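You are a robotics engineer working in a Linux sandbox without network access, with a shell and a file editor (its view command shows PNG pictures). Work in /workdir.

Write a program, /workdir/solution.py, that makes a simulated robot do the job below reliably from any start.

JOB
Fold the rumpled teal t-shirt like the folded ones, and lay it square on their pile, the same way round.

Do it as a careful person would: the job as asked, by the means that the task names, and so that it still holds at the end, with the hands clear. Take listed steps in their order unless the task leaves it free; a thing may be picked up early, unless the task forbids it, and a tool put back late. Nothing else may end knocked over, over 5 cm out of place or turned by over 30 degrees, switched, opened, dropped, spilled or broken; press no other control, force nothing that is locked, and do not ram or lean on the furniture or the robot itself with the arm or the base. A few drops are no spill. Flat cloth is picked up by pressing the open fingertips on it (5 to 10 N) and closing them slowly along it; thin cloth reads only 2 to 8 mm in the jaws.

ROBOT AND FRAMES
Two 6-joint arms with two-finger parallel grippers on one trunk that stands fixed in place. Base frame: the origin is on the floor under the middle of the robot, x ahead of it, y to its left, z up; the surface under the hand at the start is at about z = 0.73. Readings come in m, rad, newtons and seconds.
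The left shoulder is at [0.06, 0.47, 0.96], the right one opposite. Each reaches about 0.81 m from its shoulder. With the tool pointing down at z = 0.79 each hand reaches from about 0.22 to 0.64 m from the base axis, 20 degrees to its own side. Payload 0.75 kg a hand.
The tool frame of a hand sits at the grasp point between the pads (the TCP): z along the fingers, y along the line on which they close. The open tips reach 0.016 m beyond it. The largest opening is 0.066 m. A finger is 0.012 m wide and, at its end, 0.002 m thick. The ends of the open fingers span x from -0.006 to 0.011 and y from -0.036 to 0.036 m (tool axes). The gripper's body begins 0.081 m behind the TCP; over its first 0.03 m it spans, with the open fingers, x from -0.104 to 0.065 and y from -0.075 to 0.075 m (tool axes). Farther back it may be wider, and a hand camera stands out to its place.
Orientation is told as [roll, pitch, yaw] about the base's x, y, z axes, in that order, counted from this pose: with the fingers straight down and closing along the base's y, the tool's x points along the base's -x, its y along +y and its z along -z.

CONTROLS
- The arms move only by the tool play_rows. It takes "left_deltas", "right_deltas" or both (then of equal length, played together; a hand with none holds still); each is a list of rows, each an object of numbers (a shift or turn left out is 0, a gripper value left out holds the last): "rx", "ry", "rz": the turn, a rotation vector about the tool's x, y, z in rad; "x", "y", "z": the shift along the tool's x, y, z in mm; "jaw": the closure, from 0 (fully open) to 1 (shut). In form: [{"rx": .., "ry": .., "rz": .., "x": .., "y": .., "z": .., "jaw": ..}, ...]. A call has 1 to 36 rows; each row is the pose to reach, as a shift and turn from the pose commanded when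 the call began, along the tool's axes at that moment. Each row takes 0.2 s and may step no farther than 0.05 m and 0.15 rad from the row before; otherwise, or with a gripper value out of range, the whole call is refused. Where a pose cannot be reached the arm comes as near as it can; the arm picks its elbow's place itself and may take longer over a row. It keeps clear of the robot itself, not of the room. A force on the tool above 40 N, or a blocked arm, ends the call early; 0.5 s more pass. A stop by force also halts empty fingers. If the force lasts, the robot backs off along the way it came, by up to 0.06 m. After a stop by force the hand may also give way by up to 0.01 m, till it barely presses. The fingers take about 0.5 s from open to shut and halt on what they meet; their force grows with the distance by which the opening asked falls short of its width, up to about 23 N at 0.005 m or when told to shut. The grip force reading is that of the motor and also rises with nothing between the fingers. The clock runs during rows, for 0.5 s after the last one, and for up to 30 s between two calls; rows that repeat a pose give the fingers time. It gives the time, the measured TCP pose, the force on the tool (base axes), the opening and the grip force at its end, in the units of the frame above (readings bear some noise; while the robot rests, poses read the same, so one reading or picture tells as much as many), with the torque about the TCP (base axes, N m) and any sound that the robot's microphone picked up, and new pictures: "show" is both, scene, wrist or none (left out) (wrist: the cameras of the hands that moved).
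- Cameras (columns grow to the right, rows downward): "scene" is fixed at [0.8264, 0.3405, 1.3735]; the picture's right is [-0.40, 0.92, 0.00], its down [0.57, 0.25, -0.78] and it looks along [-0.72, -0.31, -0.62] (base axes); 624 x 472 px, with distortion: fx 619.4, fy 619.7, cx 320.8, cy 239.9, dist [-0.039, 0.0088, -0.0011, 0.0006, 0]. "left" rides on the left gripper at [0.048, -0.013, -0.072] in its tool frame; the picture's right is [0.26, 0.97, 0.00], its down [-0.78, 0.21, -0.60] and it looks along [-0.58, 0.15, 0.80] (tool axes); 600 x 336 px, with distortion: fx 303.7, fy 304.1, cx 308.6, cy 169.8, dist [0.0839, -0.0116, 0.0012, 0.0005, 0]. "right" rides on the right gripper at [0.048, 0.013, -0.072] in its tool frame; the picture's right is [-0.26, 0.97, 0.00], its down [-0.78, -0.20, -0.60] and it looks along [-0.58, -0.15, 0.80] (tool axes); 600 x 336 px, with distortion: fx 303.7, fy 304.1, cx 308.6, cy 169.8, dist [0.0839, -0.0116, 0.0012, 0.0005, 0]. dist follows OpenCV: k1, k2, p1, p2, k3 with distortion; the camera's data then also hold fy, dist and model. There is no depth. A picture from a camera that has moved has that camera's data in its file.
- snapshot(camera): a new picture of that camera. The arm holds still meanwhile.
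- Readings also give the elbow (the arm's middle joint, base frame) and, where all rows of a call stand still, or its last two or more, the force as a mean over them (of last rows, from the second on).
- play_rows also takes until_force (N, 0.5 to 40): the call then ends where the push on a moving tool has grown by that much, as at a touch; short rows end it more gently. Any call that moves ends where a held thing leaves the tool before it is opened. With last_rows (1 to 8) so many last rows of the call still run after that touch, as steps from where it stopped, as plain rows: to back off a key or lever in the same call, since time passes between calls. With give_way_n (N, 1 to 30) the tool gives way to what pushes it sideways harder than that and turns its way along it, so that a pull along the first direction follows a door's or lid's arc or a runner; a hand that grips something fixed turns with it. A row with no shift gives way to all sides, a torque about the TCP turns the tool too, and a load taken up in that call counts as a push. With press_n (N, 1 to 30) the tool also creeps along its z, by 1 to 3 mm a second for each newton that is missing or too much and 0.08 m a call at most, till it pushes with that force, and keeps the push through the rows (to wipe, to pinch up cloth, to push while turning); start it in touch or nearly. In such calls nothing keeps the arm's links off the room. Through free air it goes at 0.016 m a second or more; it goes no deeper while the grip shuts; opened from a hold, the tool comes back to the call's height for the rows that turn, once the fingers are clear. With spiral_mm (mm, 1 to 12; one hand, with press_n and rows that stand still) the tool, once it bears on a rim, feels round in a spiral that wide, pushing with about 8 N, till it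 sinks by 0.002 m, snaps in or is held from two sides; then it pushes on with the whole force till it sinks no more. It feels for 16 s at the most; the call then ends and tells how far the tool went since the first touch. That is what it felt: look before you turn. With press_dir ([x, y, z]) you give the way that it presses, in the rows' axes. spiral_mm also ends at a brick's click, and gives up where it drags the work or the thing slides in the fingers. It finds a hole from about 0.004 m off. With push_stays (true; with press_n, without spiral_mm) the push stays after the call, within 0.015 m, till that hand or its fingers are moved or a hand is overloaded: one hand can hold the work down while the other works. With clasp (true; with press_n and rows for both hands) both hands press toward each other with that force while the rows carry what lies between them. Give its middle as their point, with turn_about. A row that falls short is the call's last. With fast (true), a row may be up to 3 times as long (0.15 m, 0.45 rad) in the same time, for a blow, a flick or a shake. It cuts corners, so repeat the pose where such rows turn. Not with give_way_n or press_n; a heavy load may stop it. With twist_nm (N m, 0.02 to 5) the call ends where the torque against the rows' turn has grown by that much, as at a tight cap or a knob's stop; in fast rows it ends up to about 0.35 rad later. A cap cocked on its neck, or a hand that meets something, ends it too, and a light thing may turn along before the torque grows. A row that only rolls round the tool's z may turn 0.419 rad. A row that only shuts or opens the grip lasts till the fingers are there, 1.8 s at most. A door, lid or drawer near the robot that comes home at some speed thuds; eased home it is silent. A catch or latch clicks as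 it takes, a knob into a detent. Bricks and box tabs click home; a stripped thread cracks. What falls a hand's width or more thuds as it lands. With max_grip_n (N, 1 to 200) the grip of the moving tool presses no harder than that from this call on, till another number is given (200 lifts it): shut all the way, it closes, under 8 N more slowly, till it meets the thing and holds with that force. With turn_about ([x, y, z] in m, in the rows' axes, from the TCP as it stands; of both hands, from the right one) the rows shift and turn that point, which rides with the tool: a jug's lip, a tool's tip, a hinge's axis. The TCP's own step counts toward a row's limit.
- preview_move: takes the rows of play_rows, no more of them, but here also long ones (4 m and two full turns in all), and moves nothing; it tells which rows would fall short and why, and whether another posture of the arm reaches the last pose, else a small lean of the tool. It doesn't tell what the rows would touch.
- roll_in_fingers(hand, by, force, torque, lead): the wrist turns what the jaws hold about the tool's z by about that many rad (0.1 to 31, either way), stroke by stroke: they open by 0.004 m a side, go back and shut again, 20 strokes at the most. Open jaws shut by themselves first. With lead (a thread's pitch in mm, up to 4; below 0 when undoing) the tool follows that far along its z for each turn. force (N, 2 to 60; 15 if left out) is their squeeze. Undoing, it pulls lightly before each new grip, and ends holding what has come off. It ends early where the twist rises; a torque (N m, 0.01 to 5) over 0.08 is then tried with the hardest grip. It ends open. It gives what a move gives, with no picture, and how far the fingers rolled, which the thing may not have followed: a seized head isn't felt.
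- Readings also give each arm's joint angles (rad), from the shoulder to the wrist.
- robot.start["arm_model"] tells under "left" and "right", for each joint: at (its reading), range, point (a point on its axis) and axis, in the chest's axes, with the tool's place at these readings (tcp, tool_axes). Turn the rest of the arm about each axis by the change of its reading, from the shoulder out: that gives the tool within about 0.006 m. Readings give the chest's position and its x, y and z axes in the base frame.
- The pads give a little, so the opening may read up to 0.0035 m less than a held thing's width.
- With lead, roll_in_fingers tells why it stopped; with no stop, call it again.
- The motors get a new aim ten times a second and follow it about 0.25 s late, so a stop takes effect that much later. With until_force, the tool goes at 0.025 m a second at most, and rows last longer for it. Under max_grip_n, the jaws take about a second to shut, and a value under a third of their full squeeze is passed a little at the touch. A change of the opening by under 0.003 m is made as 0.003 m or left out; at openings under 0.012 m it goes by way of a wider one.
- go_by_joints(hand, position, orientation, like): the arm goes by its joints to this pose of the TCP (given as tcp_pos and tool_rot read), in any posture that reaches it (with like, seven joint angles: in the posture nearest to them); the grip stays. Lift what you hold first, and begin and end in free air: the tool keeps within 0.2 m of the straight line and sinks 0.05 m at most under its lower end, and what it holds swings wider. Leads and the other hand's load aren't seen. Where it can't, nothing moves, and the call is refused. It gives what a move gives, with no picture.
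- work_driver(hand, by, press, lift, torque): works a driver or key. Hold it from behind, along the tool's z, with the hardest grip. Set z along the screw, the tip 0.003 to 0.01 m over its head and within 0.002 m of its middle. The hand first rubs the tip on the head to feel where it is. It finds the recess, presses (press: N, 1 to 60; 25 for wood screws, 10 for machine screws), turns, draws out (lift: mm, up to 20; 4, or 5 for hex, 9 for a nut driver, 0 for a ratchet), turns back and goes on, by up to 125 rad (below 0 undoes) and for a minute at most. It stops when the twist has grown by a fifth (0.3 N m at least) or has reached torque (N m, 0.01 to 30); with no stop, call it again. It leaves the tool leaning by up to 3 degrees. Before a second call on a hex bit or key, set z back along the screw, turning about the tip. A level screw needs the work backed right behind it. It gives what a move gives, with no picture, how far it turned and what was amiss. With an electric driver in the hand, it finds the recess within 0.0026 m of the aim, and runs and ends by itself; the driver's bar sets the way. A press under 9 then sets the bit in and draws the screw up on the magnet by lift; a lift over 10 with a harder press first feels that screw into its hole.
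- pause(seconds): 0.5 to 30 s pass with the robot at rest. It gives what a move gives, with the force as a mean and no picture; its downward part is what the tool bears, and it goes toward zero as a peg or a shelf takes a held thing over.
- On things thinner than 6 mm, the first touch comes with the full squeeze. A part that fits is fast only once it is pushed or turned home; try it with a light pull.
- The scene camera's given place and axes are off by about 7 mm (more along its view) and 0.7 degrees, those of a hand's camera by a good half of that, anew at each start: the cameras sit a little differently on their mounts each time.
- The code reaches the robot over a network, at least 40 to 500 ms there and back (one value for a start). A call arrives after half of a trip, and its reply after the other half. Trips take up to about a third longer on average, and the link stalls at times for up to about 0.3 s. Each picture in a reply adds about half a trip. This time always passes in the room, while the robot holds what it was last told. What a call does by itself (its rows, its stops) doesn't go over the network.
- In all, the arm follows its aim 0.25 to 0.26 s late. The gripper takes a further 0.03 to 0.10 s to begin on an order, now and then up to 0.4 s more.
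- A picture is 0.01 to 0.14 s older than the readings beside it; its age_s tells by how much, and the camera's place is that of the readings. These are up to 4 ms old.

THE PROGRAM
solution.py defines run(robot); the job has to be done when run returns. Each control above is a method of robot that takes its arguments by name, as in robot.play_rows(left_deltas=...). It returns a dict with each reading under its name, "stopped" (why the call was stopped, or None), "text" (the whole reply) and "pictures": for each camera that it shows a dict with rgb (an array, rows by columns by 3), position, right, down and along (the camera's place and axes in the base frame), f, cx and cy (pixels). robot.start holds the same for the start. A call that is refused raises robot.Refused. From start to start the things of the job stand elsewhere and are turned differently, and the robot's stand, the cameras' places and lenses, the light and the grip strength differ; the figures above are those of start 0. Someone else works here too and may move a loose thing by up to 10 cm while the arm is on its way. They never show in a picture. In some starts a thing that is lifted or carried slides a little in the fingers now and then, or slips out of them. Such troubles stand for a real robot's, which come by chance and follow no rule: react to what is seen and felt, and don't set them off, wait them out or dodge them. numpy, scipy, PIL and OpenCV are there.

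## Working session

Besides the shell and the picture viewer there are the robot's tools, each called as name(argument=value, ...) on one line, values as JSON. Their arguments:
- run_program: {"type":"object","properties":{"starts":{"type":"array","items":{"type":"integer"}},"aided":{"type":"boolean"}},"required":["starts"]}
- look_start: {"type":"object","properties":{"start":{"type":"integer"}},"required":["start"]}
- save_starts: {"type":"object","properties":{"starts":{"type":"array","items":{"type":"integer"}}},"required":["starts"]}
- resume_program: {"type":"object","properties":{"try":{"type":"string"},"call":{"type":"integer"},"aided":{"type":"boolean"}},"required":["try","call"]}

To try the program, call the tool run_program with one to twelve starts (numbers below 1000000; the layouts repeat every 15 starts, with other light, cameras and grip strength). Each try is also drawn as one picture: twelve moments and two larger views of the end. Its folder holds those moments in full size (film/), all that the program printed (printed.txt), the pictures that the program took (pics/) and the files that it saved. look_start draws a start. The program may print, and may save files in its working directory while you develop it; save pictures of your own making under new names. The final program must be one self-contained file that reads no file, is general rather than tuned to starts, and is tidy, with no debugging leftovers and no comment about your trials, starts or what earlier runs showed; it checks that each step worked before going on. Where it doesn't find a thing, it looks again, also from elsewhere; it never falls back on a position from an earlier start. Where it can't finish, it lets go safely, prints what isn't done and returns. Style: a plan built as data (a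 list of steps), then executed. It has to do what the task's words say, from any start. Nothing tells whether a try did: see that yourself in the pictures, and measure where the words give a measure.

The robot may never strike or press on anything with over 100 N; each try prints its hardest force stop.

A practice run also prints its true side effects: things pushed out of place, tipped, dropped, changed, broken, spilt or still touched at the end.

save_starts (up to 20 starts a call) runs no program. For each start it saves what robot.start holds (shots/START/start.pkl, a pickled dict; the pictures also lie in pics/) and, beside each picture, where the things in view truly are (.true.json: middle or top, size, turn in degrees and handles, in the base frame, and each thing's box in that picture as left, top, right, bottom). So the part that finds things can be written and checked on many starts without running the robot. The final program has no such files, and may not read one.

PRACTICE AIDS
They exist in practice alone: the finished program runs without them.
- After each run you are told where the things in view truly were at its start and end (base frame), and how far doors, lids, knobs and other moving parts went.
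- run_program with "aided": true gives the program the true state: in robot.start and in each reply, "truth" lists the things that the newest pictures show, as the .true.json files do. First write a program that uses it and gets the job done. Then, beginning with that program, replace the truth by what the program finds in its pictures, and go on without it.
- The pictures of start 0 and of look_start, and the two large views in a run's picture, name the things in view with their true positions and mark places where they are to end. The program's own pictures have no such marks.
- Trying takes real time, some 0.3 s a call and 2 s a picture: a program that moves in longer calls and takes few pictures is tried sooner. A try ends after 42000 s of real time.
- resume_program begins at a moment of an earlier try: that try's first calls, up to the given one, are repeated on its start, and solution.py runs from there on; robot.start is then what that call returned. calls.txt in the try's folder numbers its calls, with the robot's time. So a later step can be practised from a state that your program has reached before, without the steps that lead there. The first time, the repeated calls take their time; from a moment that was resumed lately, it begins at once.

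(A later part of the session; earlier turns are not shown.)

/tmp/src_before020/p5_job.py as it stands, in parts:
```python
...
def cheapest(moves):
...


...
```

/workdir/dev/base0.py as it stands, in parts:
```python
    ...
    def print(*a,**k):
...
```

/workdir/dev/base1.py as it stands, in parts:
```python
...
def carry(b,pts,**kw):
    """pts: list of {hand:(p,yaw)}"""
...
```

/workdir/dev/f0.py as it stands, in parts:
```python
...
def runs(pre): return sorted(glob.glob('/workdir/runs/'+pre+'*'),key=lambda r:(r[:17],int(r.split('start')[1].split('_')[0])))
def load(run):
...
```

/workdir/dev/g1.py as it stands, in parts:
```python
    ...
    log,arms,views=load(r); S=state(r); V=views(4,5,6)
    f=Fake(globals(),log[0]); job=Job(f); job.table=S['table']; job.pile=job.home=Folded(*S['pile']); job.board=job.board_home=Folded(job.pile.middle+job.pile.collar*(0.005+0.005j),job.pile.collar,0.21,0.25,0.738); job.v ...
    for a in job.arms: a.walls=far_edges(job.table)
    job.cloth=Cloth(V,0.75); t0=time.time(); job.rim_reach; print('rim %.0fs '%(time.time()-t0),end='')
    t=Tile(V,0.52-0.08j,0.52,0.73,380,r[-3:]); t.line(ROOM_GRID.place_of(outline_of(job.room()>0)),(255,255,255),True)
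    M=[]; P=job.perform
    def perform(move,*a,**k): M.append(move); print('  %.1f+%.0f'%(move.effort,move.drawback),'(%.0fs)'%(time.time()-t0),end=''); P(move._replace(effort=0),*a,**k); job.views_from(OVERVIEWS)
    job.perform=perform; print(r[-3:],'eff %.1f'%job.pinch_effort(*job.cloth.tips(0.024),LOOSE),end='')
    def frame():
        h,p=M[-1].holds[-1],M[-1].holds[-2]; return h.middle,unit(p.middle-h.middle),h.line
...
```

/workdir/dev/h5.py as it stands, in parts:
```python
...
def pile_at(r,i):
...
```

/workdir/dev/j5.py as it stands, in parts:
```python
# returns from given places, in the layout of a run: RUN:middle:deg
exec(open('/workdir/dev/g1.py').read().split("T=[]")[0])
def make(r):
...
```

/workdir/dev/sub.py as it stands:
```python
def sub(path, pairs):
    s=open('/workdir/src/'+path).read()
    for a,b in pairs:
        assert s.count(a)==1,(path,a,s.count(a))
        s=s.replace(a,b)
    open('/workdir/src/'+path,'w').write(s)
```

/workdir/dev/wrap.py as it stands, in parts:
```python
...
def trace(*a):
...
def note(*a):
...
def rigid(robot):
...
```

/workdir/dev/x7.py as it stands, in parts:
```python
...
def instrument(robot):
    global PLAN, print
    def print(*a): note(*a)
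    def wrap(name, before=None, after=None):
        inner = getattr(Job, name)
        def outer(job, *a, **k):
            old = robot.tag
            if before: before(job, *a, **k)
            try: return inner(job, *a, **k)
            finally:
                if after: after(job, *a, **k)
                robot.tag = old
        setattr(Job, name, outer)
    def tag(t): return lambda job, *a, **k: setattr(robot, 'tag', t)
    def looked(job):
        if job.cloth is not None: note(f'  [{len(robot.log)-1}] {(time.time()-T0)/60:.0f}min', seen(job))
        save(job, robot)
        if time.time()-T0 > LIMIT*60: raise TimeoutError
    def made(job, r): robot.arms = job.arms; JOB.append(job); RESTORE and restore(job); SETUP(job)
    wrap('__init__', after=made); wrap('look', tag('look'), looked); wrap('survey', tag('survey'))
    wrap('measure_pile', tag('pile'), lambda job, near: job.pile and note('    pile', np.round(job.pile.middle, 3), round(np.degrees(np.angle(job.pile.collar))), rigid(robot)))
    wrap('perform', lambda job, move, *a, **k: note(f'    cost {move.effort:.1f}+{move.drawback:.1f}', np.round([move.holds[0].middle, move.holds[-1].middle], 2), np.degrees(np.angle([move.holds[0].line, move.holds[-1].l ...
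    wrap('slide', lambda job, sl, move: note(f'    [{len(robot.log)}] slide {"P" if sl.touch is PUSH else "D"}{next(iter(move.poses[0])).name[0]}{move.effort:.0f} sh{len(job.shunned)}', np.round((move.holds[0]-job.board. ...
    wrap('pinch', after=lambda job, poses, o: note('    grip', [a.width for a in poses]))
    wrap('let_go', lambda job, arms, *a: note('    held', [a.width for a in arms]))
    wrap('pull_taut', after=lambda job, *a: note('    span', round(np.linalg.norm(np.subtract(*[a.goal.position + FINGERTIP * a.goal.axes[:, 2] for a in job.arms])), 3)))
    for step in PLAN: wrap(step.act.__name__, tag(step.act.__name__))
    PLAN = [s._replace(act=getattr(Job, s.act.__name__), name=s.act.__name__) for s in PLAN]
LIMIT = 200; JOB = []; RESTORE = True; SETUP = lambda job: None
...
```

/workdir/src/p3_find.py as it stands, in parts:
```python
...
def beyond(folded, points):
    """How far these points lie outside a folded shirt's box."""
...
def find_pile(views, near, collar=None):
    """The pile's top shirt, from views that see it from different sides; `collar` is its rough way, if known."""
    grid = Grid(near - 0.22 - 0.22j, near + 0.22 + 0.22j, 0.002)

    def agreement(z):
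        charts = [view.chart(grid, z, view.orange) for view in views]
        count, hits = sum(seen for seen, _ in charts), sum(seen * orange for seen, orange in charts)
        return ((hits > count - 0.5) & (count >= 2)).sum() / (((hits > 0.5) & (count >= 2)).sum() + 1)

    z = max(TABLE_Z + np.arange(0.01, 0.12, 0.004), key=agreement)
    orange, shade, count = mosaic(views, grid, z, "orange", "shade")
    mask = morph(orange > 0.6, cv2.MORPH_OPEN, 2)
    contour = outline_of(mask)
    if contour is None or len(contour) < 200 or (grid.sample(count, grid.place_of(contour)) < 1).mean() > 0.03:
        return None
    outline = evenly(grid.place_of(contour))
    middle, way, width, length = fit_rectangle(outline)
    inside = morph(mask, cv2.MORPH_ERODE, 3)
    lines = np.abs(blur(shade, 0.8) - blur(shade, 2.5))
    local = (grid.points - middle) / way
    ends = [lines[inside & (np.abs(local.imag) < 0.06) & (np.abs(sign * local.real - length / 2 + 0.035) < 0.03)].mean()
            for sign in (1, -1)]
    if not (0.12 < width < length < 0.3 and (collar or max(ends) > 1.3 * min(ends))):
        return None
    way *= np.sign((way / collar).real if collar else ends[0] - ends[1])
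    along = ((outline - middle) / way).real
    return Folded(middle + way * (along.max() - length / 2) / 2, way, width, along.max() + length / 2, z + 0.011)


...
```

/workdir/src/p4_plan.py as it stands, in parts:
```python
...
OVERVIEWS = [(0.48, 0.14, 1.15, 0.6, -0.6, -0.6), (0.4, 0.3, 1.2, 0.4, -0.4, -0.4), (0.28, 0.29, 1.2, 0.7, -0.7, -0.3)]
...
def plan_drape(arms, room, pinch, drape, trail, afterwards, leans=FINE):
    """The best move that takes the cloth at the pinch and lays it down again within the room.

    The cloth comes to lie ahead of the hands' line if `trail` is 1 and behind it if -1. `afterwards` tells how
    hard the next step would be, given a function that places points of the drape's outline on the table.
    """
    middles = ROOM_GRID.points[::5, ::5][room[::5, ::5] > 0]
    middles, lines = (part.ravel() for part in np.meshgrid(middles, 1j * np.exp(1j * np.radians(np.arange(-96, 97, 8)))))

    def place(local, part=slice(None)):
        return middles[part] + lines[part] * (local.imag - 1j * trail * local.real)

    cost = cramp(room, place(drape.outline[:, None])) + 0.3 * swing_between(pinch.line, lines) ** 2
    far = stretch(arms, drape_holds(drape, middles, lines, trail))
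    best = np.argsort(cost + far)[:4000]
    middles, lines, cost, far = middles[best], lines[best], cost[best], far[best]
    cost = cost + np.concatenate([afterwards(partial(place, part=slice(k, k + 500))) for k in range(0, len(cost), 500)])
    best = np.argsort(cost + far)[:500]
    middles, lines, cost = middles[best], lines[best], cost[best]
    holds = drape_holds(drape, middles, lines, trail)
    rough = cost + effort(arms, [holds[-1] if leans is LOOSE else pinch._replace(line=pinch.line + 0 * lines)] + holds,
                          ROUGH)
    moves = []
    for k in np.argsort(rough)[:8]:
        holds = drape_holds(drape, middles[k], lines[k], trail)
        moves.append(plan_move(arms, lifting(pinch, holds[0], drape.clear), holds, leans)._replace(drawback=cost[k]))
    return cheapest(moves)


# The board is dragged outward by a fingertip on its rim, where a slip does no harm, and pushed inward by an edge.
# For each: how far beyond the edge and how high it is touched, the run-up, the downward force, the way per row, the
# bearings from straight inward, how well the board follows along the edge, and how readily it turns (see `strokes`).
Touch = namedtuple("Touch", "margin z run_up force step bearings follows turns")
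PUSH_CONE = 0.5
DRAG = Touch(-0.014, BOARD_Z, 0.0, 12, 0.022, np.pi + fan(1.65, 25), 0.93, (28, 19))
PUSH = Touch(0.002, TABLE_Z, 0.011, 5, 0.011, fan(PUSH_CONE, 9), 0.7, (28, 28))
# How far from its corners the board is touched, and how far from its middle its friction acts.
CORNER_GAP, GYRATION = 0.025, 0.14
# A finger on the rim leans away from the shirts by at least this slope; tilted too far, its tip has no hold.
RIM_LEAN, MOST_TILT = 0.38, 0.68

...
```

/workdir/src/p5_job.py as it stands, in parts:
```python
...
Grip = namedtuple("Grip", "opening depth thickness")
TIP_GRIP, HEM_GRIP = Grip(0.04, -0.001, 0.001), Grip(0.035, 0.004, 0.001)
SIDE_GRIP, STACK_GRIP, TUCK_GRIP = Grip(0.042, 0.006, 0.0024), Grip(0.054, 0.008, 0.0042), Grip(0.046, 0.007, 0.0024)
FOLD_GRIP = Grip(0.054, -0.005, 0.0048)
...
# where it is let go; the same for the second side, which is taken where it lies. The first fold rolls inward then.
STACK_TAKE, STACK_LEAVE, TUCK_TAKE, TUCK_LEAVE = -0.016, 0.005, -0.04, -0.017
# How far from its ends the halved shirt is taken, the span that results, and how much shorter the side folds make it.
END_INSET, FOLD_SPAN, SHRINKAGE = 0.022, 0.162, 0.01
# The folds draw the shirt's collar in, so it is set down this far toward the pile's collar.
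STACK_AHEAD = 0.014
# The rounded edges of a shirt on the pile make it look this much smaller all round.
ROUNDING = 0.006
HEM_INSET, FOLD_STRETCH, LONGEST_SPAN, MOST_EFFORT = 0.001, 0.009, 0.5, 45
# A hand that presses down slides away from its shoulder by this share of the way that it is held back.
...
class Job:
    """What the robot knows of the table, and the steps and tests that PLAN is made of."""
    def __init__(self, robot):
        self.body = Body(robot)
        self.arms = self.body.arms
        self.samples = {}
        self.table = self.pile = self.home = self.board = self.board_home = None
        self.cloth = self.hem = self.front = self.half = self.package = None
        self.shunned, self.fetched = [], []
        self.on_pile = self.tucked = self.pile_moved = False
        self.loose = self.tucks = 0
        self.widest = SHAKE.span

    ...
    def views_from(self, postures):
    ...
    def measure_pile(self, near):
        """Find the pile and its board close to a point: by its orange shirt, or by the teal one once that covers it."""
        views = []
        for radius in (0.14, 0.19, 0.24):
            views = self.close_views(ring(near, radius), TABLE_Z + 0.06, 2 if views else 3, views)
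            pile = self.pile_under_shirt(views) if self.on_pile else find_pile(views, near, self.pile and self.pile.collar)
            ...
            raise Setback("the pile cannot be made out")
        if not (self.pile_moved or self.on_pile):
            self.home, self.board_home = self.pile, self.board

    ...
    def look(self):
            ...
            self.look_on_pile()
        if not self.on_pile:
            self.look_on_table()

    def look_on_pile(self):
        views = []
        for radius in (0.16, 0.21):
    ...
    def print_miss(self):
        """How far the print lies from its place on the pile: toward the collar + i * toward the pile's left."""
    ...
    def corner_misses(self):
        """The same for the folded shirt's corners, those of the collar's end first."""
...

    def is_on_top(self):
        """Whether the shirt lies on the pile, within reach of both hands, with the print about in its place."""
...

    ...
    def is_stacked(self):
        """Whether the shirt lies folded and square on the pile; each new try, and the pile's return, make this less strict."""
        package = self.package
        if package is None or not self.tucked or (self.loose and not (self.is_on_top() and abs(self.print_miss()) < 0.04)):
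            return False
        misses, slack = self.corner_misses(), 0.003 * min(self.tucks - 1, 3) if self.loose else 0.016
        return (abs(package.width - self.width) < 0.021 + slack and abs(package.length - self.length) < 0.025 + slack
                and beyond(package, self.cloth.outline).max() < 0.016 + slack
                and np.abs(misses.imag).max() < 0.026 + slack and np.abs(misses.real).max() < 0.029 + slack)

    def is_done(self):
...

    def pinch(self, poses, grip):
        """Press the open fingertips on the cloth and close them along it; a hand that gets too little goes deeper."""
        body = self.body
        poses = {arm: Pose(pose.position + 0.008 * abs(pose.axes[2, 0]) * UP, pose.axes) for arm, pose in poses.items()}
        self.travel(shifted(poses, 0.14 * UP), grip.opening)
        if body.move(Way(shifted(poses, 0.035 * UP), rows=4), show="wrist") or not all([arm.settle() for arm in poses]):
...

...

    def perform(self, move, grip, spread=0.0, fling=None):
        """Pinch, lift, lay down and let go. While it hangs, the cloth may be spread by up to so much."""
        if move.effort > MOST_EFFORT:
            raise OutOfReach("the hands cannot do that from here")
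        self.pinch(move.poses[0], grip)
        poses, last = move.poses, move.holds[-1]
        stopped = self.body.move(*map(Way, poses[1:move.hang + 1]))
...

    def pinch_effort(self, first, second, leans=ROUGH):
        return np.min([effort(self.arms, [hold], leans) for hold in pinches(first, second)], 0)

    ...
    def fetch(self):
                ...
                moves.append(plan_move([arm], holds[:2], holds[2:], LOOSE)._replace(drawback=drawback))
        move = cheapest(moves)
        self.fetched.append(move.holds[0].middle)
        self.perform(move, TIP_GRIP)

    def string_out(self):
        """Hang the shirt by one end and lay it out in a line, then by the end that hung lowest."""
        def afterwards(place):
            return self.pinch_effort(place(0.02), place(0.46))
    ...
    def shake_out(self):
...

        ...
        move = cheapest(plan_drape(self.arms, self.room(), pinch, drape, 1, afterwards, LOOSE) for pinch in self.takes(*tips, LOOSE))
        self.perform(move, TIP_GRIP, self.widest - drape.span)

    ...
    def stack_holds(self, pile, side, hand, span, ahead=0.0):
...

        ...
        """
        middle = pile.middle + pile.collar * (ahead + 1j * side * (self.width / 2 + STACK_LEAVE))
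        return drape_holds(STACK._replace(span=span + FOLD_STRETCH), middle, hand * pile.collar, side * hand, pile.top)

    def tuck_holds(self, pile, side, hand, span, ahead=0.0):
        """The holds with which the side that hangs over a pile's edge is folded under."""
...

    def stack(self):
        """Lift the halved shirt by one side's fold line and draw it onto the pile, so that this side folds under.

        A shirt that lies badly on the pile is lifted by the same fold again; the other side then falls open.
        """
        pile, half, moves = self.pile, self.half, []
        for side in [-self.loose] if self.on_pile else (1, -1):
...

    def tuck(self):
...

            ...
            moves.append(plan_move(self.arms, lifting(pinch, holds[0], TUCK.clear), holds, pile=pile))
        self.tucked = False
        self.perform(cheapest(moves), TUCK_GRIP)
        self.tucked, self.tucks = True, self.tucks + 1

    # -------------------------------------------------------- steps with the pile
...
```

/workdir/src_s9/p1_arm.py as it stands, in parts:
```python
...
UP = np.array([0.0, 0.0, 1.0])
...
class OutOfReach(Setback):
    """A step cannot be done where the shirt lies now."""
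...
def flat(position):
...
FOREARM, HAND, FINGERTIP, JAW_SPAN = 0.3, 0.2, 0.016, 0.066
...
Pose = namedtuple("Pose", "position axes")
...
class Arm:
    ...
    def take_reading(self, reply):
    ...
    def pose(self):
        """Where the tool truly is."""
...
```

```bash
cd /workdir; cat > dev/m5.py <<'EOF'
# own corners at each picture of the tuck, true frame
exec(open('/workdir/dev/f0.py').read())
for r in [r for p in sys.argv[1].split(',') for r in runs(p)]:
    log,arms,views=load(r); ks=[k for k,o in enumerate(log) if o['tag']=='tuck']
    if not ks: continue
    a=ks[0]; b=a
    while log[b]['tag']=='tuck': b+=1
    out=[]
    for i in (a,b+3):
        tr={x['name']:x for o in log[:i+1] for x in o.get('truth',[])}; O,T=tr['folded orange t-shirt'],tr['small teal t-shirt']
        m,c=complex(*O['centre'][:2]),np.exp(1j*np.radians(O['yaw']+90)); out.append(np.array([(complex(*p[:2])-m)/c*1000 for p in T['own_corners']+[T['neck']]]))
    s=np.sign(out[0].imag[np.abs(out[0].imag).argmax()]); out=[o.real+1j*s*o.imag for o in out]; k=np.r_[np.argsort(out[0][:4].imag)[:2],4]
    print(r[14:17],r[-3:],' | '.join(f'{out[0][j]:8.0f} moved {out[1][j]-out[0][j]:8.0f}' for j in k))
EOF
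python dev/m5.py 037,039
```

```text
037 135   95-63j moved    0+32j |    27-2j moved    2+30j |  116-54j moved  -10+38j
037 137    56-6j moved    -2+2j |    9+36j moved    6-40j |  110-43j moved   -4+40j
037 139   77-45j moved   -8+73j |    12-3j moved   -4+40j |  107-41j moved   -2+43j
037 140   79-33j moved   -2+37j |    5+32j moved    -4+1j |  116-37j moved   -2+45j
037 144   85-33j moved   -2+18j |  -11+22j moved  -20-33j |  111-46j moved    1+33j
037 149   65-22j moved    -8+2j |    7+10j moved   -10-3j |  114-42j moved    0+47j
039 151   76-42j moved   -1+11j |     4+9j moved    -1+9j |   95-41j moved   16+38j
039 153   48-81j moved   -2+14j |    -2+6j moved    -4-1j |  112-38j moved   -3+40j
039 154   57-41j moved   -6+34j |    37+2j moved   -5+33j |  122-28j moved  -14+47j
039 155   32-71j moved   -2+25j |   18+20j moved   -2+18j |  116-40j moved   -2+38j
039 157   91-34j moved    -3+5j |    6+12j moved  -13-19j |  117-19j moved   -1+32j
039 158   67-56j moved    4+25j |    8+17j moved    -1+6j |   99-44j moved    8+35j
039 160   89-35j moved    1+13j |    16+7j moved     2+4j |  103-30j moved    9+32j
039 161   79-28j moved    -0+8j |    26+1j moved   -4+13j |  106-43j moved    6+32j
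039 162   69-46j moved    -0+6j |    5+11j moved    -2+3j |  105-30j moved    3+32j
039 163   59-33j moved    1+16j |   11+12j moved    1+20j |  113-36j moved    3+33j
039 164   67-50j moved    -3+2j |   -3+10j moved     2+3j |  117-52j moved   -3+42j
```

```bash
cd /workdir; cat > dev/m6.py <<'EOF'
# tuck pinch: held back distance, lateral error, force
exec(open("/workdir/dev/h5.py").read().split("\nif __name__")[0])
import re
for r in [r for p in sys.argv[1].split(',') for r in runs(p)]:
    log,arms,views=load(r); L=open(r+'/trace.txt').read().split('\n'); last=0; out=[]
    for l in L:
        m=re.match(r'\[(\d+)\]',l)
        if m: last=int(m[1])
        elif re.match(r'##\s+grip',l) and log[last]['tag']=='tuck':
            o=log[last]; P=pile_at(r,last); T=[]; hov=max(k for k in range(last) if log[k].get('pictures'))
            for arm in arms:
                if arm.name not in o['goal']: continue
                arm.take_reading(o); p=arm.pose(); tip=p.position+FINGERTIP*p.axes[:,2]; g=Pose(*o['goal'][arm.name]); gt=g.position+FINGERTIP*g.axes[:,2]
                h=Pose(*log[hov]['goal'][arm.name]); ht=h.position+FINGERTIP*h.axes[:,2]
                loc=lambda q:(flat(q)-P.middle)/P.collar*1000; s=np.sign(loc(gt).imag)
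                T.append((-loc(gt).real,f"{arm.name[0]} aim {s*loc(ht).imag:3.0f} top {ht[2]*1000-815:3.0f} got {s*loc(tip).imag:3.0f} z {tip[2]*1000-780:3.0f} back {(tip[2]-gt[2])*1000:3.0f} Fz {o[arm.name+'_ft_force'][2]:4.1f} tilt {np.degrees(np.arcsin(s*(flat(p.axes[:,1])/P.collar).imag/abs(flat(p.axes[:,1]))*p.axes[2,1])):4.1f} n{last-hov}"))
            print(r[14:17],r[-3:],' | '.join(t for _,t in sorted(T)))
EOF
python dev/m6.py 037,039
```

```text
037 135 l aim  51 top   4 got  59 z   6 back   9 Fz  7.5 tilt -1.3 n1 | r aim  52 top   0 got  56 z   2 back   8 Fz 15.5 tilt -0.8 n1
037 137 r aim  47 top   0 got  48 z   3 back  10 Fz 22.4 tilt  2.5 n1 | l aim  47 top   2 got  50 z   6 back  11 Fz 10.5 tilt -0.5 n1
037 139 r aim  56 top   0 got  65 z   5 back  11 Fz 12.0 tilt  3.9 n1 | l aim  56 top   2 got  65 z   7 back  12 Fz 15.7 tilt -0.3 n1
037 140 r aim  55 top  -4 got  62 z   3 back  14 Fz 14.0 tilt  3.6 n1 | l aim  53 top  -2 got  67 z   6 back  15 Fz 12.4 tilt -0.0 n1
037 144 r aim  56 top   0 got  57 z   2 back   9 Fz 14.9 tilt  2.8 n1 | l aim  55 top   2 got  63 z   5 back  10 Fz  8.6 tilt  0.2 n1
037 149 r aim  50 top   4 got  48 z   3 back   6 Fz 13.4 tilt  2.4 n1 | l aim  50 top   8 got  51 z   7 back   6 Fz  7.6 tilt -0.0 n1
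039 151 r aim  54 top   0 got  54 z   3 back  10 Fz 15.0 tilt  2.0 n1 | l aim  53 top   4 got  53 z   7 back  11 Fz 10.2 tilt  0.3 n1
039 151 r aim  54 top   0 got  53 z   2 back   9 Fz 15.5 tilt  1.9 n1 | l aim  53 top   4 got  50 z   6 back  10 Fz 10.5 tilt  0.3 n1
039 153 r aim  52 top   4 got  50 z   1 back   4 Fz 14.6 tilt  0.6 n1 | l aim  53 top   6 got  53 z   6 back   6 Fz 10.0 tilt  0.0 n1
039 153 r aim  54 top   4 got  52 z   2 back   5 Fz 13.4 tilt  1.0 n1 | l aim  55 top   6 got  50 z   5 back   5 Fz  9.3 tilt -0.5 n1
039 154 r aim  56 top   0 got  62 z   5 back  11 Fz 12.1 tilt  3.6 n1 | l aim  56 top  -1 got  62 z   3 back  11 Fz 12.3 tilt -0.8 n1
039 154 r aim  51 top   0 got  58 z   3 back  10 Fz 12.6 tilt  3.6 n1 | l aim  51 top   2 got  56 z   2 back   7 Fz  9.4 tilt -0.2 n1
039 155 r aim  55 top   0 got  59 z   3 back  10 Fz 14.0 tilt  2.6 n1 | l aim  56 top   2 got  62 z   6 back  11 Fz 10.7 tilt  0.3 n1
039 155 r aim  49 top   0 got  50 z   3 back  10 Fz 16.3 tilt  1.9 n1 | l aim  50 top   4 got  52 z   7 back  11 Fz 10.6 tilt -0.0 n1
039 157 l aim  52 top   4 got  51 z   9 back  11 Fz  8.0 tilt  0.2 n1 | r aim  53 top   0 got  51 z   3 back  10 Fz 16.0 tilt  1.5 n1
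039 158 r aim  54 top   0 got  54 z   2 back   9 Fz 13.3 tilt  1.7 n1 | l aim  54 top   2 got  56 z   5 back  10 Fz 10.0 tilt -0.2 n1
039 158 r aim  56 top   0 got  56 z   2 back   9 Fz 14.3 tilt  1.9 n1 | l aim  56 top   2 got  62 z   5 back  10 Fz 10.0 tilt  0.2 n1
039 160 r aim  53 top   0 got  55 z   4 back  11 Fz 14.0 tilt  2.2 n1 | l aim  54 top   2 got  58 z   7 back  11 Fz 10.4 tilt  0.4 n1
039 161 r aim  52 top   0 got  51 z   2 back   9 Fz 17.0 tilt  1.8 n1 | l aim  52 top   2 got  54 z   7 back  11 Fz 11.0 tilt  0.0 n1
039 161 r aim  52 top   0 got  50 z   2 back   9 Fz 15.0 tilt  1.4 n1 | l aim  52 top   2 got  53 z   7 back  11 Fz 10.8 tilt -0.0 n1
039 162 r aim  53 top   4 got  53 z   2 back   5 Fz 12.3 tilt  1.1 n1 | l aim  53 top   6 got  52 z   6 back   7 Fz 10.0 tilt -0.3 n1
039 163 r aim  55 top   0 got  55 z   4 back  10 Fz 12.4 tilt  1.8 n1 | l aim  57 top   2 got  63 z   6 back  11 Fz 10.1 tilt  0.1 n1
039 163 r aim  55 top   0 got  53 z   4 back  10 Fz 10.9 tilt  1.6 n1 | l aim  57 top   2 got  56 z   6 back  11 Fz  8.4 tilt -0.4 n1
039 164 r aim  53 top   4 got  51 z   3 back   5 Fz 13.3 tilt  1.0 n1 | l aim  53 top   6 got  52 z   6 back   7 Fz  9.2 tilt  0.4 n1
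```

```bash
cd /workdir; sed -i 's/z = max(TABLE_Z + np.arange(0.01, 0.12, 0.004), key=agreement)/z = max(TABLE_Z + np.arange(0.01, 0.12, 0.002), key=agreement)/' src/p3_find.py; cat > dev/m7.py <<'EOF'
# all measurements of the bare pile: top, width, length, and middle against the board's
exec(open("/workdir/dev/h5.py").read().split("\nif __name__")[0])
for r in [r for p in sys.argv[1].split(',') for r in runs(p)]:
    log,arms,views=load(r); out=[]; groups=[]
    for k,o in enumerate(log):
        if o['tag']=='stack': break
        if o['tag']=='pile' and o.get('pictures'):
            if groups and all(log[j]['tag']=='pile' for j in range(groups[-1][-1],k)): groups[-1].append(k)
            else: groups.append([k])
    for g in groups[:8]:
        tr={x['name']:x for o in log[:g[-1]+1] for x in o.get('truth',[])}; O=tr['folded orange t-shirt']; m,c=complex(*O['centre'][:2]),np.exp(1j*np.radians(O['yaw']+90))
        P=find_pile(views(*g),m,c)
        if P: out.append(f'{P.top*1000-780:2.0f} {P.width*1000:.0f}x{P.length*1000:.0f} {(P.middle-m)/c*1000:6.0f}')
    print(r[-3:],' | '.join(out),flush=True)
EOF
python dev/m7.py 039,037_start139,037_start140
```

```text
151  1 172x214  -1+0j |  1 175x216   1+1j |  1 178x214  -1+2j | -3 177x216  -0+2j | -1 177x216  -1+2j | -3 176x217  -3+2j |  1 178x215  -2+3j | -3 176x217  -2+2j
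153  1 174x217  -4-4j |  1 176x216  -4-4j |  1 175x216  -2-5j | -1 179x219   1-1j |  1 176x218  -0-2j |  1 177x217   0-1j
154  3 173x214  -1+0j |  3 174x215  -1+1j |  1 174x216  -0+1j |  3 176x216  -2+2j |  3 178x216  -3+3j |  1 179x217  -3+4j
155  5 174x215   5+2j |  5 177x216   6+1j |  1 178x218   4+5j | -1 181x219  1+10j |  1 179x219   0+8j |  1 181x221   2+9j |  3 179x217   0+7j |  1 179x219  -1+9j
156  5 173x214  -8-2j |  1 174x215  -8-5j |  5 175x213  -6-7j |  1 175x216  -3-6j |  3 176x215  -0-6j |  3 175x216   1-7j |  1 177x215  -2-5j |  1 176x216  -5-6j
157  1 173x214  -7+0j |  1 174x215  -7-1j |  1 170x213  -6-0j |  3 173x213  -3+2j |  1 173x214  -3+2j |  1 176x215  -3+3j | -1 176x217  -1+4j |  1 174x215  -3+2j
158 -1 176x217  -1-1j |  1 177x217  -1-2j | -1 177x218  -0-0j | -1 176x217  -0-1j |  1 180x219   0+2j |  1 180x219   0+2j | -1 180x219  -0+2j
160  1 172x213  -3-2j |  1 173x214  -3-3j | -1 175x215  -1-1j | -1 175x215  -2-1j | -1 175x216  -1+1j
161  1 172x213  -5-4j |  1 174x215  -5-1j |  1 177x213  -6-1j |  1 177x216  -4-1j |  1 177x216  -3-2j | -1 179x217  -2-1j
162  3 174x216  -4-1j |  3 175x217  -3-1j |  1 178x217  -2-0j |  1 177x217  -2-2j |  1 178x218  -1-1j | -1 180x218  -2+0j |  1 177x217  -3-1j |  1 178x218  -1-1j
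163  3 175x216  -1+2j |  3 178x218   2+5j |  3 177x216   0+5j |  1 179x219  -2+7j |  1 179x218  -2+7j | -1 181x219  -3+7j
164  3 174x214  -7-3j |  3 175x215  -7-2j |  1 175x216  -4-3j | -1 176x218  -2-2j |  1 178x218  -1-1j
139  5 173x213  -1-2j |  3 174x214   1-3j |  3 176x215   1-3j |  3 175x214  -0-2j |  3 178x215  -0+2j |  1 179x218   0+4j
140  1 174x218   7+1j |  1 174x217   7+2j |  1 176x218   4+5j |  1 178x217   3+7j | -5 177x217   1+9j
```

```bash
cd /workdir; cat > /tmp/e4.py <<'EOF'
exec(open('/workdir/dev/sub.py').read())
sub('p5_job.py',[
("Grip(0.054, 0.008, 0.0042), Grip(0.046, 0.007, 0.0024)","Grip(0.054, 0.008, 0.0042), Grip(0.043, 0.005, 0.0024)"),
("STACK_TAKE, STACK_LEAVE, TUCK_TAKE, TUCK_LEAVE = -0.016, 0.005, -0.04, -0.017","STACK_TAKE, STACK_LEAVE, TUCK_TAKE, TUCK_LEAVE = -0.022, 0.001, -0.043, -0.013"),
("""# The folds draw the shirt's collar in, so it is set down this far toward the pile's collar.
STACK_AHEAD = 0.014
""","""# The folds draw the shirt's collar in and bulge at its other end, so it is set down this far toward the
# pile's collar and turned by this angle.
STACK_AHEAD, STACK_SKEW = 0.014, 0.03
"""),
("middle, hand * pile.collar, side * hand, pile.top)\n\n    def tuck_holds","middle, line, side * hand, pile.top)\n\n    def tuck_holds"),
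("""        middle = pile.middle + pile.collar * (ahead + 1j * side * (self.width / 2 + STACK_LEAVE))
""","""        middle = pile.middle + pile.collar * (ahead + 1j * side * (self.width / 2 + STACK_LEAVE))
        line = hand * pile.collar * np.exp(1j * side * STACK_SKEW)
"""),
("""    def perform(self, move, grip, spread=0.0, fling=None):
        \"\"\"Pinch, lift, lay down and let go. While it hangs, the cloth may be spread by up to so much.\"\"\"
        if move.effort > MOST_EFFORT:
            raise OutOfReach("the hands cannot do that from here")
        self.pinch(move.poses[0], grip)
        poses, last""","""    def carry(self, move, spread=0.0, fling=None):
        \"\"\"Lift the pinched cloth, lay it down and let go. While it hangs, it may be spread by up to so much.\"\"\"
        poses, last"""),
("""    def pinch_effort(self, first""","""    def perform(self, move, grip, **manner):
        self.pinch(move, grip)
        self.carry(move, **manner)

    def pinch_effort(self, first"""),
("""    def pinch(self, poses, grip):
        \"\"\"Press the open fingertips on the cloth and close them along it; a hand that gets too little goes deeper.\"\"\"
        body = self.body
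        poses = {arm: Pose(pose.position + 0.008 * abs(pose.axes[2, 0]) * UP, pose.axes) for arm, pose in poses.items()}
""","""    def pinch(self, move, grip):
        \"\"\"Press the open fingertips on the cloth and close them along it; a hand that gets too little goes deeper.\"\"\"
        if move.effort > MOST_EFFORT:
            raise OutOfReach("the hands cannot do that from here")
        body = self.body
        poses = {arm: Pose(pose.position + 0.008 * abs(pose.axes[2, 0]) * UP, pose.axes) for arm, pose in move.poses[0].items()}
"""),
("self.perform(move, TIP_GRIP, self.widest - drape.span)","self.perform(move, TIP_GRIP, spread=self.widest - drape.span)"),
("""    def stack(self):
        \"\"\"Lift the halved shirt by one side's fold line and draw it onto the pile, so that this side folds under.

        A shirt that lies badly on the pile is lifted by the same fold again; the other side then falls open.
        \"\"\"
        pile, half""","""    def stack_move(self):
        pile, half"""),
("""        move = cheapest(moves)
        try:
            self.perform(move, FOLD_GRIP if self.on_pile else STACK_GRIP)
        finally:
            self.on_pile, self.tucked = True, False
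            self.loose = -np.sign(((move.holds[-1].middle - pile.middle) / pile.collar).imag)
""","""        return cheapest(moves)

    def stack(self):
        \"\"\"Lift the halved shirt by one side's fold line and draw it onto the pile, so that this side folds under.

        A shirt that lies badly on the pile is lifted by the same fold again; the other side then falls open.
        \"\"\"
        move = self.stack_move()
        self.slack = min(self.slack + self.tucked * SLACK / 3, SLACK)
        self.pinch(move, FOLD_GRIP if self.on_pile else STACK_GRIP)
        self.on_pile, self.tucked = True, False
        self.loose = -np.sign(((move.holds[-1].middle - self.pile.middle) / self.pile.collar).imag)
        self.carry(move)
"""),
("""        self.tucked = False
        self.perform(cheapest(moves), TUCK_GRIP)
        self.tucked, self.tucks = True, self.tucks + 1
""","""        move = cheapest(moves)
        self.pinch(move, TUCK_GRIP)
        self.tucked = True
        self.carry(move)
"""),
("""        self.loose = self.tucks = 0
""","""        self.loose = self.slack = 0
"""),
("""        self.shunned, self.fetched = [], []
""","""        self.tops, self.shunned, self.fetched = [], [], []
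"""),
("""        \"\"\"Whether the shirt lies folded and square on the pile; each new try, and the pile's return, make this less strict.\"\"\"
        package = self.package
        if package is None or not self.tucked or (self.loose and not (self.is_on_top() and abs(self.print_miss()) < 0.04)):
            return False
        misses, slack = self.corner_misses(), 0.003 * min(self.tucks - 1, 3) if self.loose else 0.016
        return (abs(package.width - self.width) < 0.021 + slack and abs(package.length - self.length) < 0.025 + slack
                and beyond(package, self.cloth.outline).max() < 0.016 + slack
                and np.abs(misses.imag).max() < 0.026 + slack and np.abs(misses.real).max() < 0.029 + slack)
""","""        \"\"\"Whether the shirt lies folded and square on the pile; a slight fault is let be where it is hard to mend.\"\"\"
        if self.package is None or not self.tucked:
            return False
        if not self.loose:
            return self.fault() < 1.6 * SLACK
        return (self.is_on_top() and abs(self.print_miss()) < 0.04
                and (self.fault() < self.slack or (self.fault() < SLACK and self.stack_move().effort > MOST_EFFORT / 2)))
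"""),
("""    def is_on_top(self):""","""    def fault(self):
        \"\"\"By how much the folded shirt fails the worst of its measures: size, edges, and what sticks out.\"\"\"
        package, misses = self.package, self.corner_misses()
        return max(abs(package.width - self.width) - 0.021, abs(package.length - self.length) - 0.025,
                   np.abs(misses.imag).max() - 0.026, np.abs(misses.real).max() - 0.029,
                   beyond(package, self.cloth.outline).max() - 0.015)

    def is_on_top(self):"""),
("""HEM_INSET, FOLD_STRETCH,""","""# The most that is allowed for errors of sight when the folded shirt is judged.
SLACK = 0.01
HEM_INSET, FOLD_STRETCH,"""),
("""        if not (self.pile_moved or self.on_pile):
""","""        if not self.on_pile:
            self.tops.append(pile.top)
            self.pile = pile._replace(top=np.median(self.tops))
        if not (self.pile_moved or self.on_pile):
"""),
])
EOF
python /tmp/e4.py; python - <<'EOF'
s=open('/workdir/dev/x7.py').read()
s=s.replace("wrap('perform', lambda job, move, *a, **k: note(f'    cost","wrap('pinch', lambda job, move, *a, **k: note(f'    cost")
s=s.replace("wrap('pinch', after=lambda job, poses, o: note('    grip', [a.width for a in poses]))","wrap('pinch', after=lambda job, move, o: note('    grip', [a.width for a in move.poses[0]]))")
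open('/workdir/dev/x7.py','w').write(s)
s=open('/workdir/dev/g1.py').read()
s=s.replace("M=[]; P=job.perform","M=[]; P=job.pinch; CA=job.carry")
s=s.replace("P(move._replace(effort=0),*a,**k); job.views_from(OVERVIEWS)\n    job.perform=perform;","P(move._replace(effort=0),*a,**k)\n    def carry(*a,**k): CA(*a,**k); job.views_from(OVERVIEWS)\n    job.pinch=perform; job.carry=carry;")
s=s.replace("job.views_from(OVERVIEWS[-1:])\n    for a in job.arms: a.walls","job.views_from(OVERVIEWS[-1:])\n    for a in job.arms: a.walls")
open('/workdir/dev/g1.py','w').write(s)
EOF
cat > dev/y.py <<'EOF'
RESTORE = False; LIMIT = 130
def true_state(robot):
    tr = {x['name']: x for o in robot.log for x in o.get('truth', [])}
    if 'small teal t-shirt' not in tr: return ''
    O, T = tr['folded orange t-shirt'], tr['small teal t-shirt']; m = complex(*O['centre'][:2]); c = np.exp(1j*np.radians(O['yaw']+90))
    loc = lambda p: (complex(*p[:2])-m)/c*1000
    return ' '.join([f'      T ctr {loc(T["centre"]):.0f} top {T["top_z"]} neck {loc(T["neck"]):.0f} C', *[f'{p:.0f}' for p in sorted((loc(p) for p in T['corners']), key=np.angle)], rigid(robot)])
def vary():
    look = Job.look
    def look2(job):
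        look(job)
        if job.on_pile: note(true_state(job.body.robot), 'loose', job.loose, 'print', job.cloth.emblem and f'{job.print_miss()*1000:.0f}', *([f'{m:.0f}' for m in job.corner_misses()*1000] + [f'fault {job.fault()*1000:.0f}'] if job.package else []))
    Job.look = look2
    EXTRA()
EXTRA = lambda: None
EOF
cat dev/g1.sh; time bash dev/g1.sh 105 106 107 108 109 110 111 112 2>&1 | cut -c1-330
```

```text
cd /workdir
(OUT=a python dev/g1.py $1 $2 $3 $4 > /tmp/a.txt 2>&1 &  OUT=b python dev/g1.py $5 $6 $7 $8 > /tmp/b.txt 2>&1; wait); cat /tmp/a.txt /tmp/b.txt | grep -v "^   BAD" | cut -c1-600; python -c "
import cv2,numpy as np
cv2.imwrite('/workdir/viz/a.png',np.vstack([cv2.imread('/workdir/viz/a.png'),cv2.imread('/workdir/viz/b.png')]))"
rim 4s 105 eff 2.2  2.9+5 (4s)  2.0+0 (7s)  2.5+10 (24s)
     <1790 0.54,-0.14 110> [Dr2 0.63,-0.16 44] <512 0.56,-0.12 110> [Pr5 0.67,-0.05 61] <192 0.56,-0.14 110> [Pr1 0.69,-0.06 73] <202 0.56,-0.14 110> [Dr1 0.66,-0.15 85] <205 0.54,-0.14 110> [Dr2 0.55,-0.15 114] clear 0.038  2.9+2 (1s)  2.9+0 (1s)  52.6+3 (1s)   BAD row left 0 [ 0.582 -0.045  0.809] [-0.79  1.22  0.52  0.09  0.6

     [Pr2 0.66,-0.16 86] [Dr1 0.65,-0.18 88] [Pr2 0.72,-0.24 77] [Dr1 0.68,-0.20 64] [Pr3 0.73,-0.27 58] [Dr1 0.77,-0.23 52] home True 0.012  bad 15 t 378 mem 364
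rim 3s 106 eff 0.4  0.7+0 (3s)  1.1+0 (5s)  0.5+4 (24s)
     <529 0.44,-0.20 -47> [Dr1 0.38,-0.26 -18] <64 0.44,-0.20 -47> [Dl2 0.43,-0.20 -40] clear 0.030  3.8+0 (1s)  0.4+0 (1s)  6.4+1 (1s)
     [Pl2 0.40,-0.26 -18] [Pr1 0.43,-0.36 -2] home True 0.006  bad 0 t 235 mem 385
rim 3s 107 eff 0.1  0.3+0 (2s)  1.1+0 (5s)  0.8+7 (22s)
     <1804 0.40,-0.20 -57> [Dr1 0.39,-0.40 -26] <435 0.40,-0.20 -57> [Dr1 0.41,-0.30 -45] <62 0.40,-0.20 -57> [Pr1 0.42,-0.32 -50] <135 0.40,-0.20 -57> [Pr1 0.39,-0.21 -63] clear 0.037  0.9+0 (1s)  0.4+0 (0s)  4.1+0 (1s)
     [Pr1 0.44,-0.36 -59] [Pr1 0.48,-0.40 -44] [Pr1 0.44,-0.50 -15] [Dr1 0.37,-0.47 4] [Pr1 0.37,-0.50 5] home True 0.012  bad 0 t 322 mem 388
rim 2s 108 eff 0.0  0.4+0 (4s)  1.1+0 (6s)  0.8+8 (24s)
     <1909 0.44,-0.20 -45> [Dr1 0.42,-0.38 -19] <402 0.44,-0.20 -45> [Dr1 0.40,-0.27 -24] <65 0.44,-0.20 -45> [Dl2 0.43,-0.20 -42] clear 0.025  1.0+0 (1s)  0.4+0 (0s)  6.1+0 (1s)
     [Pl4 0.40,-0.29 -15] [Pr1 0.39,-0.41 -20] [Pr1 0.41,-0.52 0] home True 0.005  bad 0 t 268 mem 389
rim 4s 109 eff 1.0  1.4+7 (4s)  2.0+0 (6s)  2.4+22 (23s)
     <3535 0.40,-0.12 -14> [Dr1 0.64,-0.34 34] <2066 0.40,-0.12 -14> [Dr1 0.51,-0.27 17] <473 0.40,-0.12 -14> [Dr1 0.41,-0.16 -2] <4 0.40,-0.12 -14> [Dl1 0.39,-0.12 -10] clear 0.042  2.8+4 (1s)  3.3+0 (0s)  31.5+5 (1s)
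     [Dl1 0.46,-0.07 -11] [Pl4 0.51,-0.19 8] [Pr1 0.59,-0.28 28] [Pr2 0.74,-0.29 19] [Pr1 0.80,-0.34 44] home True 0.011  bad 0 t 343 mem 364
rim 3s 110 eff 0.2  0.5+0 (3s)  1.1+0 (6s)  0.8+7 (23s)
     <1837 0.40,-0.20 -57> [Dr1 0.39,-0.40 -25] <403 0.40,-0.20 -58> [Dr2 0.39,-0.27 -43] <17 0.40,-0.20 -58> [Pr1 0.42,-0.31 -54] <91 0.40,-0.20 -58> [Pr1 0.40,-0.21 -62] clear 0.034  0.9+0 (1s)  0.4+0 (1s)  3.8+0 (2s)
     [Pr1 0.44,-0.35 -58] [Pr1 0.50,-0.41 -42] [Pr2 0.47,-0.51 -12] [Dr1 0.38,-0.50 -0] home True 0.011  bad 0 t 309 mem 383
rim 3s 111 eff 0.0  0.2+0 (3s)  1.1+0 (5s)  1.0+7 (22s)
     <1787 0.44,-0.20 -46> [Dr1 0.42,-0.37 -14] <424 0.44,-0.20 -46> [Dr1 0.40,-0.29 -25] <84 0.44,-0.20 -46> [Dr1 0.39,-0.25 -23] <51 0.44,-0.20 -46> [Dl2 0.43,-0.21 -42] clear 0.032  1.3+0 (1s)  0.6+0 (1s)  6.0+0 (1s)
     [Pr1 0.48,-0.35 -49] [Pr1 0.52,-0.49 -52] [Dr2 0.45,-0.39 -38] [Pr1 0.43,-0.50 -11] [Dr1 0.37,-0.50 -2] [Dr1 0.37,-0.51 -4] home True 0.005  bad 0 t 335 mem 388
rim 3s 112 eff 5.2  5.8+8 (4s)  1.6+0 (7s)  3.9+22 (28s)
     <3435 0.42,-0.14 -12> [Dr1 0.63,-0.34 30] <1859 0.42,-0.14 -12> [Dr1 0.50,-0.26 13] <353 0.42,-0.14 -12> [Dr1 0.42,-0.18 -1] <20 0.42,-0.14 -12> [Dl1 0.42,-0.14 -10] <1 0.42,-0.14 -12> clear 0.042  2.1+10 (1s)  1.2+0 (0s)  18.2+7 (1s)
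     [Pl5 0.46,-0.22 5] [Pr1 0.61,-0.25 6] [Pr1 0.66,-0.34 35] [Pr1 0.77,-0.38 49] home True 0.006  bad 0 t 325 mem 394
real	3m4.218s
user	5m41.679s
sys	0m18.963s
```

```bash
cd /workdir; ls; cp -r src src_s10; cat dev/mk.sh; wc -l src/*.py; cat dev/y.py; cat dev/x7.py
```

```text
__pycache__
dev
mont.py
pics
runs
shots
solution.py
src
src_old
src_s1
src_s2
src_s3
src_s4
src_s5
src_s6
src_s7
src_s8
src_s9
start0
viz
#!/bin/bash
cd /workdir; cat src/p*.py dev/wrap.py "${@/#/dev/}" > solution.py
  280 src/p1_arm.py
  260 src/p2_view.py
  305 src/p3_find.py
  347 src/p4_plan.py
  663 src/p5_job.py
 1855 total
RESTORE = False; LIMIT = 130
def true_state(robot):
    tr = {x['name']: x for o in robot.log for x in o.get('truth', [])}
    if 'small teal t-shirt' not in tr: return ''
    O, T = tr['folded orange t-shirt'], tr['small teal t-shirt']; m = complex(*O['centre'][:2]); c = np.exp(1j*np.radians(O['yaw']+90))
    loc = lambda p: (complex(*p[:2])-m)/c*1000
    return ' '.join([f'      T ctr {loc(T["centre"]):.0f} top {T["top_z"]} neck {loc(T["neck"]):.0f} C', *[f'{p:.0f}' for p in sorted((loc(p) for p in T['corners']), key=np.angle)], rigid(robot)])
def vary():
    look = Job.look
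    def look2(job):
        look(job)
        if job.on_pile: note(true_state(job.body.robot), 'loose', job.loose, 'print', job.cloth.emblem and f'{job.print_miss()*1000:.0f}', *([f'{m:.0f}' for m in job.corner_misses()*1000] + [f'fault {job.fault()*1000:.0f}'] if job.package else []))
    Job.look = look2
    EXTRA()
EXTRA = lambda: None
plain_run, plain_print = run, print
def instrument(robot):
    global PLAN, print
    def print(*a): note(*a)
    def wrap(name, before=None, after=None):
        inner = getattr(Job, name)
        def outer(job, *a, **k):
            old = robot.tag
            if before: before(job, *a, **k)
            try: return inner(job, *a, **k)
            finally:
                if after: after(job, *a, **k)
                robot.tag = old
        setattr(Job, name, outer)
    def tag(t): return lambda job, *a, **k: setattr(robot, 'tag', t)
    def looked(job):
        if job.cloth is not None: note(f'  [{len(robot.log)-1}] {(time.time()-T0)/60:.0f}min', seen(job))
        save(job, robot)
        if time.time()-T0 > LIMIT*60: raise TimeoutError
    def made(job, r): robot.arms = job.arms; JOB.append(job); RESTORE and restore(job); SETUP(job)
    wrap('__init__', after=made); wrap('look', tag('look'), looked); wrap('survey', tag('survey'))
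    wrap('measure_pile', tag('pile'), lambda job, near: job.pile and note('    pile', np.round(job.pile.middle, 3), round(np.degrees(np.angle(job.pile.collar))), rigid(robot)))
    wrap('pinch', lambda job, move, *a, **k: note(f'    cost {move.effort:.1f}+{move.drawback:.1f}', np.round([move.holds[0].middle, move.holds[-1].middle], 2), np.degrees(np.angle([move.holds[0].line, move.holds[-1].line])).round()))
    wrap('slide', lambda job, sl, move: note(f'    [{len(robot.log)}] slide {"P" if sl.touch is PUSH else "D"}{next(iter(move.poses[0])).name[0]}{move.effort:.0f} sh{len(job.shunned)}', np.round((move.holds[0]-job.board.middle)/job.board.collar, 3), np.round((move.holds[1]-move.holds[0])/job.board.collar, 3), '->', np.round(sl.board.middle, 3), round(np.degrees(np.angle(sl.board.collar)))))
    wrap('pinch', after=lambda job, move, o: note('    grip', [a.width for a in move.poses[0]]))
    wrap('let_go', lambda job, arms, *a: note('    held', [a.width for a in arms]))
    wrap('pull_taut', after=lambda job, *a: note('    span', round(np.linalg.norm(np.subtract(*[a.goal.position + FINGERTIP * a.goal.axes[:, 2] for a in job.arms])), 3)))
    for step in PLAN: wrap(step.act.__name__, tag(step.act.__name__))
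    PLAN = [s._replace(act=getattr(Job, s.act.__name__), name=s.act.__name__) for s in PLAN]
LIMIT = 200; JOB = []; RESTORE = True; SETUP = lambda job: None
def run(robot):
    robot = Logged(robot); instrument(robot); vary()
    try: plain_run(robot)
    except TimeoutError: note('TIME')
    except Exception: note(traceback.format_exc()[-900:]); plain_print('CRASH')
    finally:
        save(JOB[0], robot); note(teal_truth(robot), rigid(robot))
    plain_print(' '.join(l.strip()[:12] for l in open('notes.txt') if l[0] not in ' {' or 'setback' in l))
```

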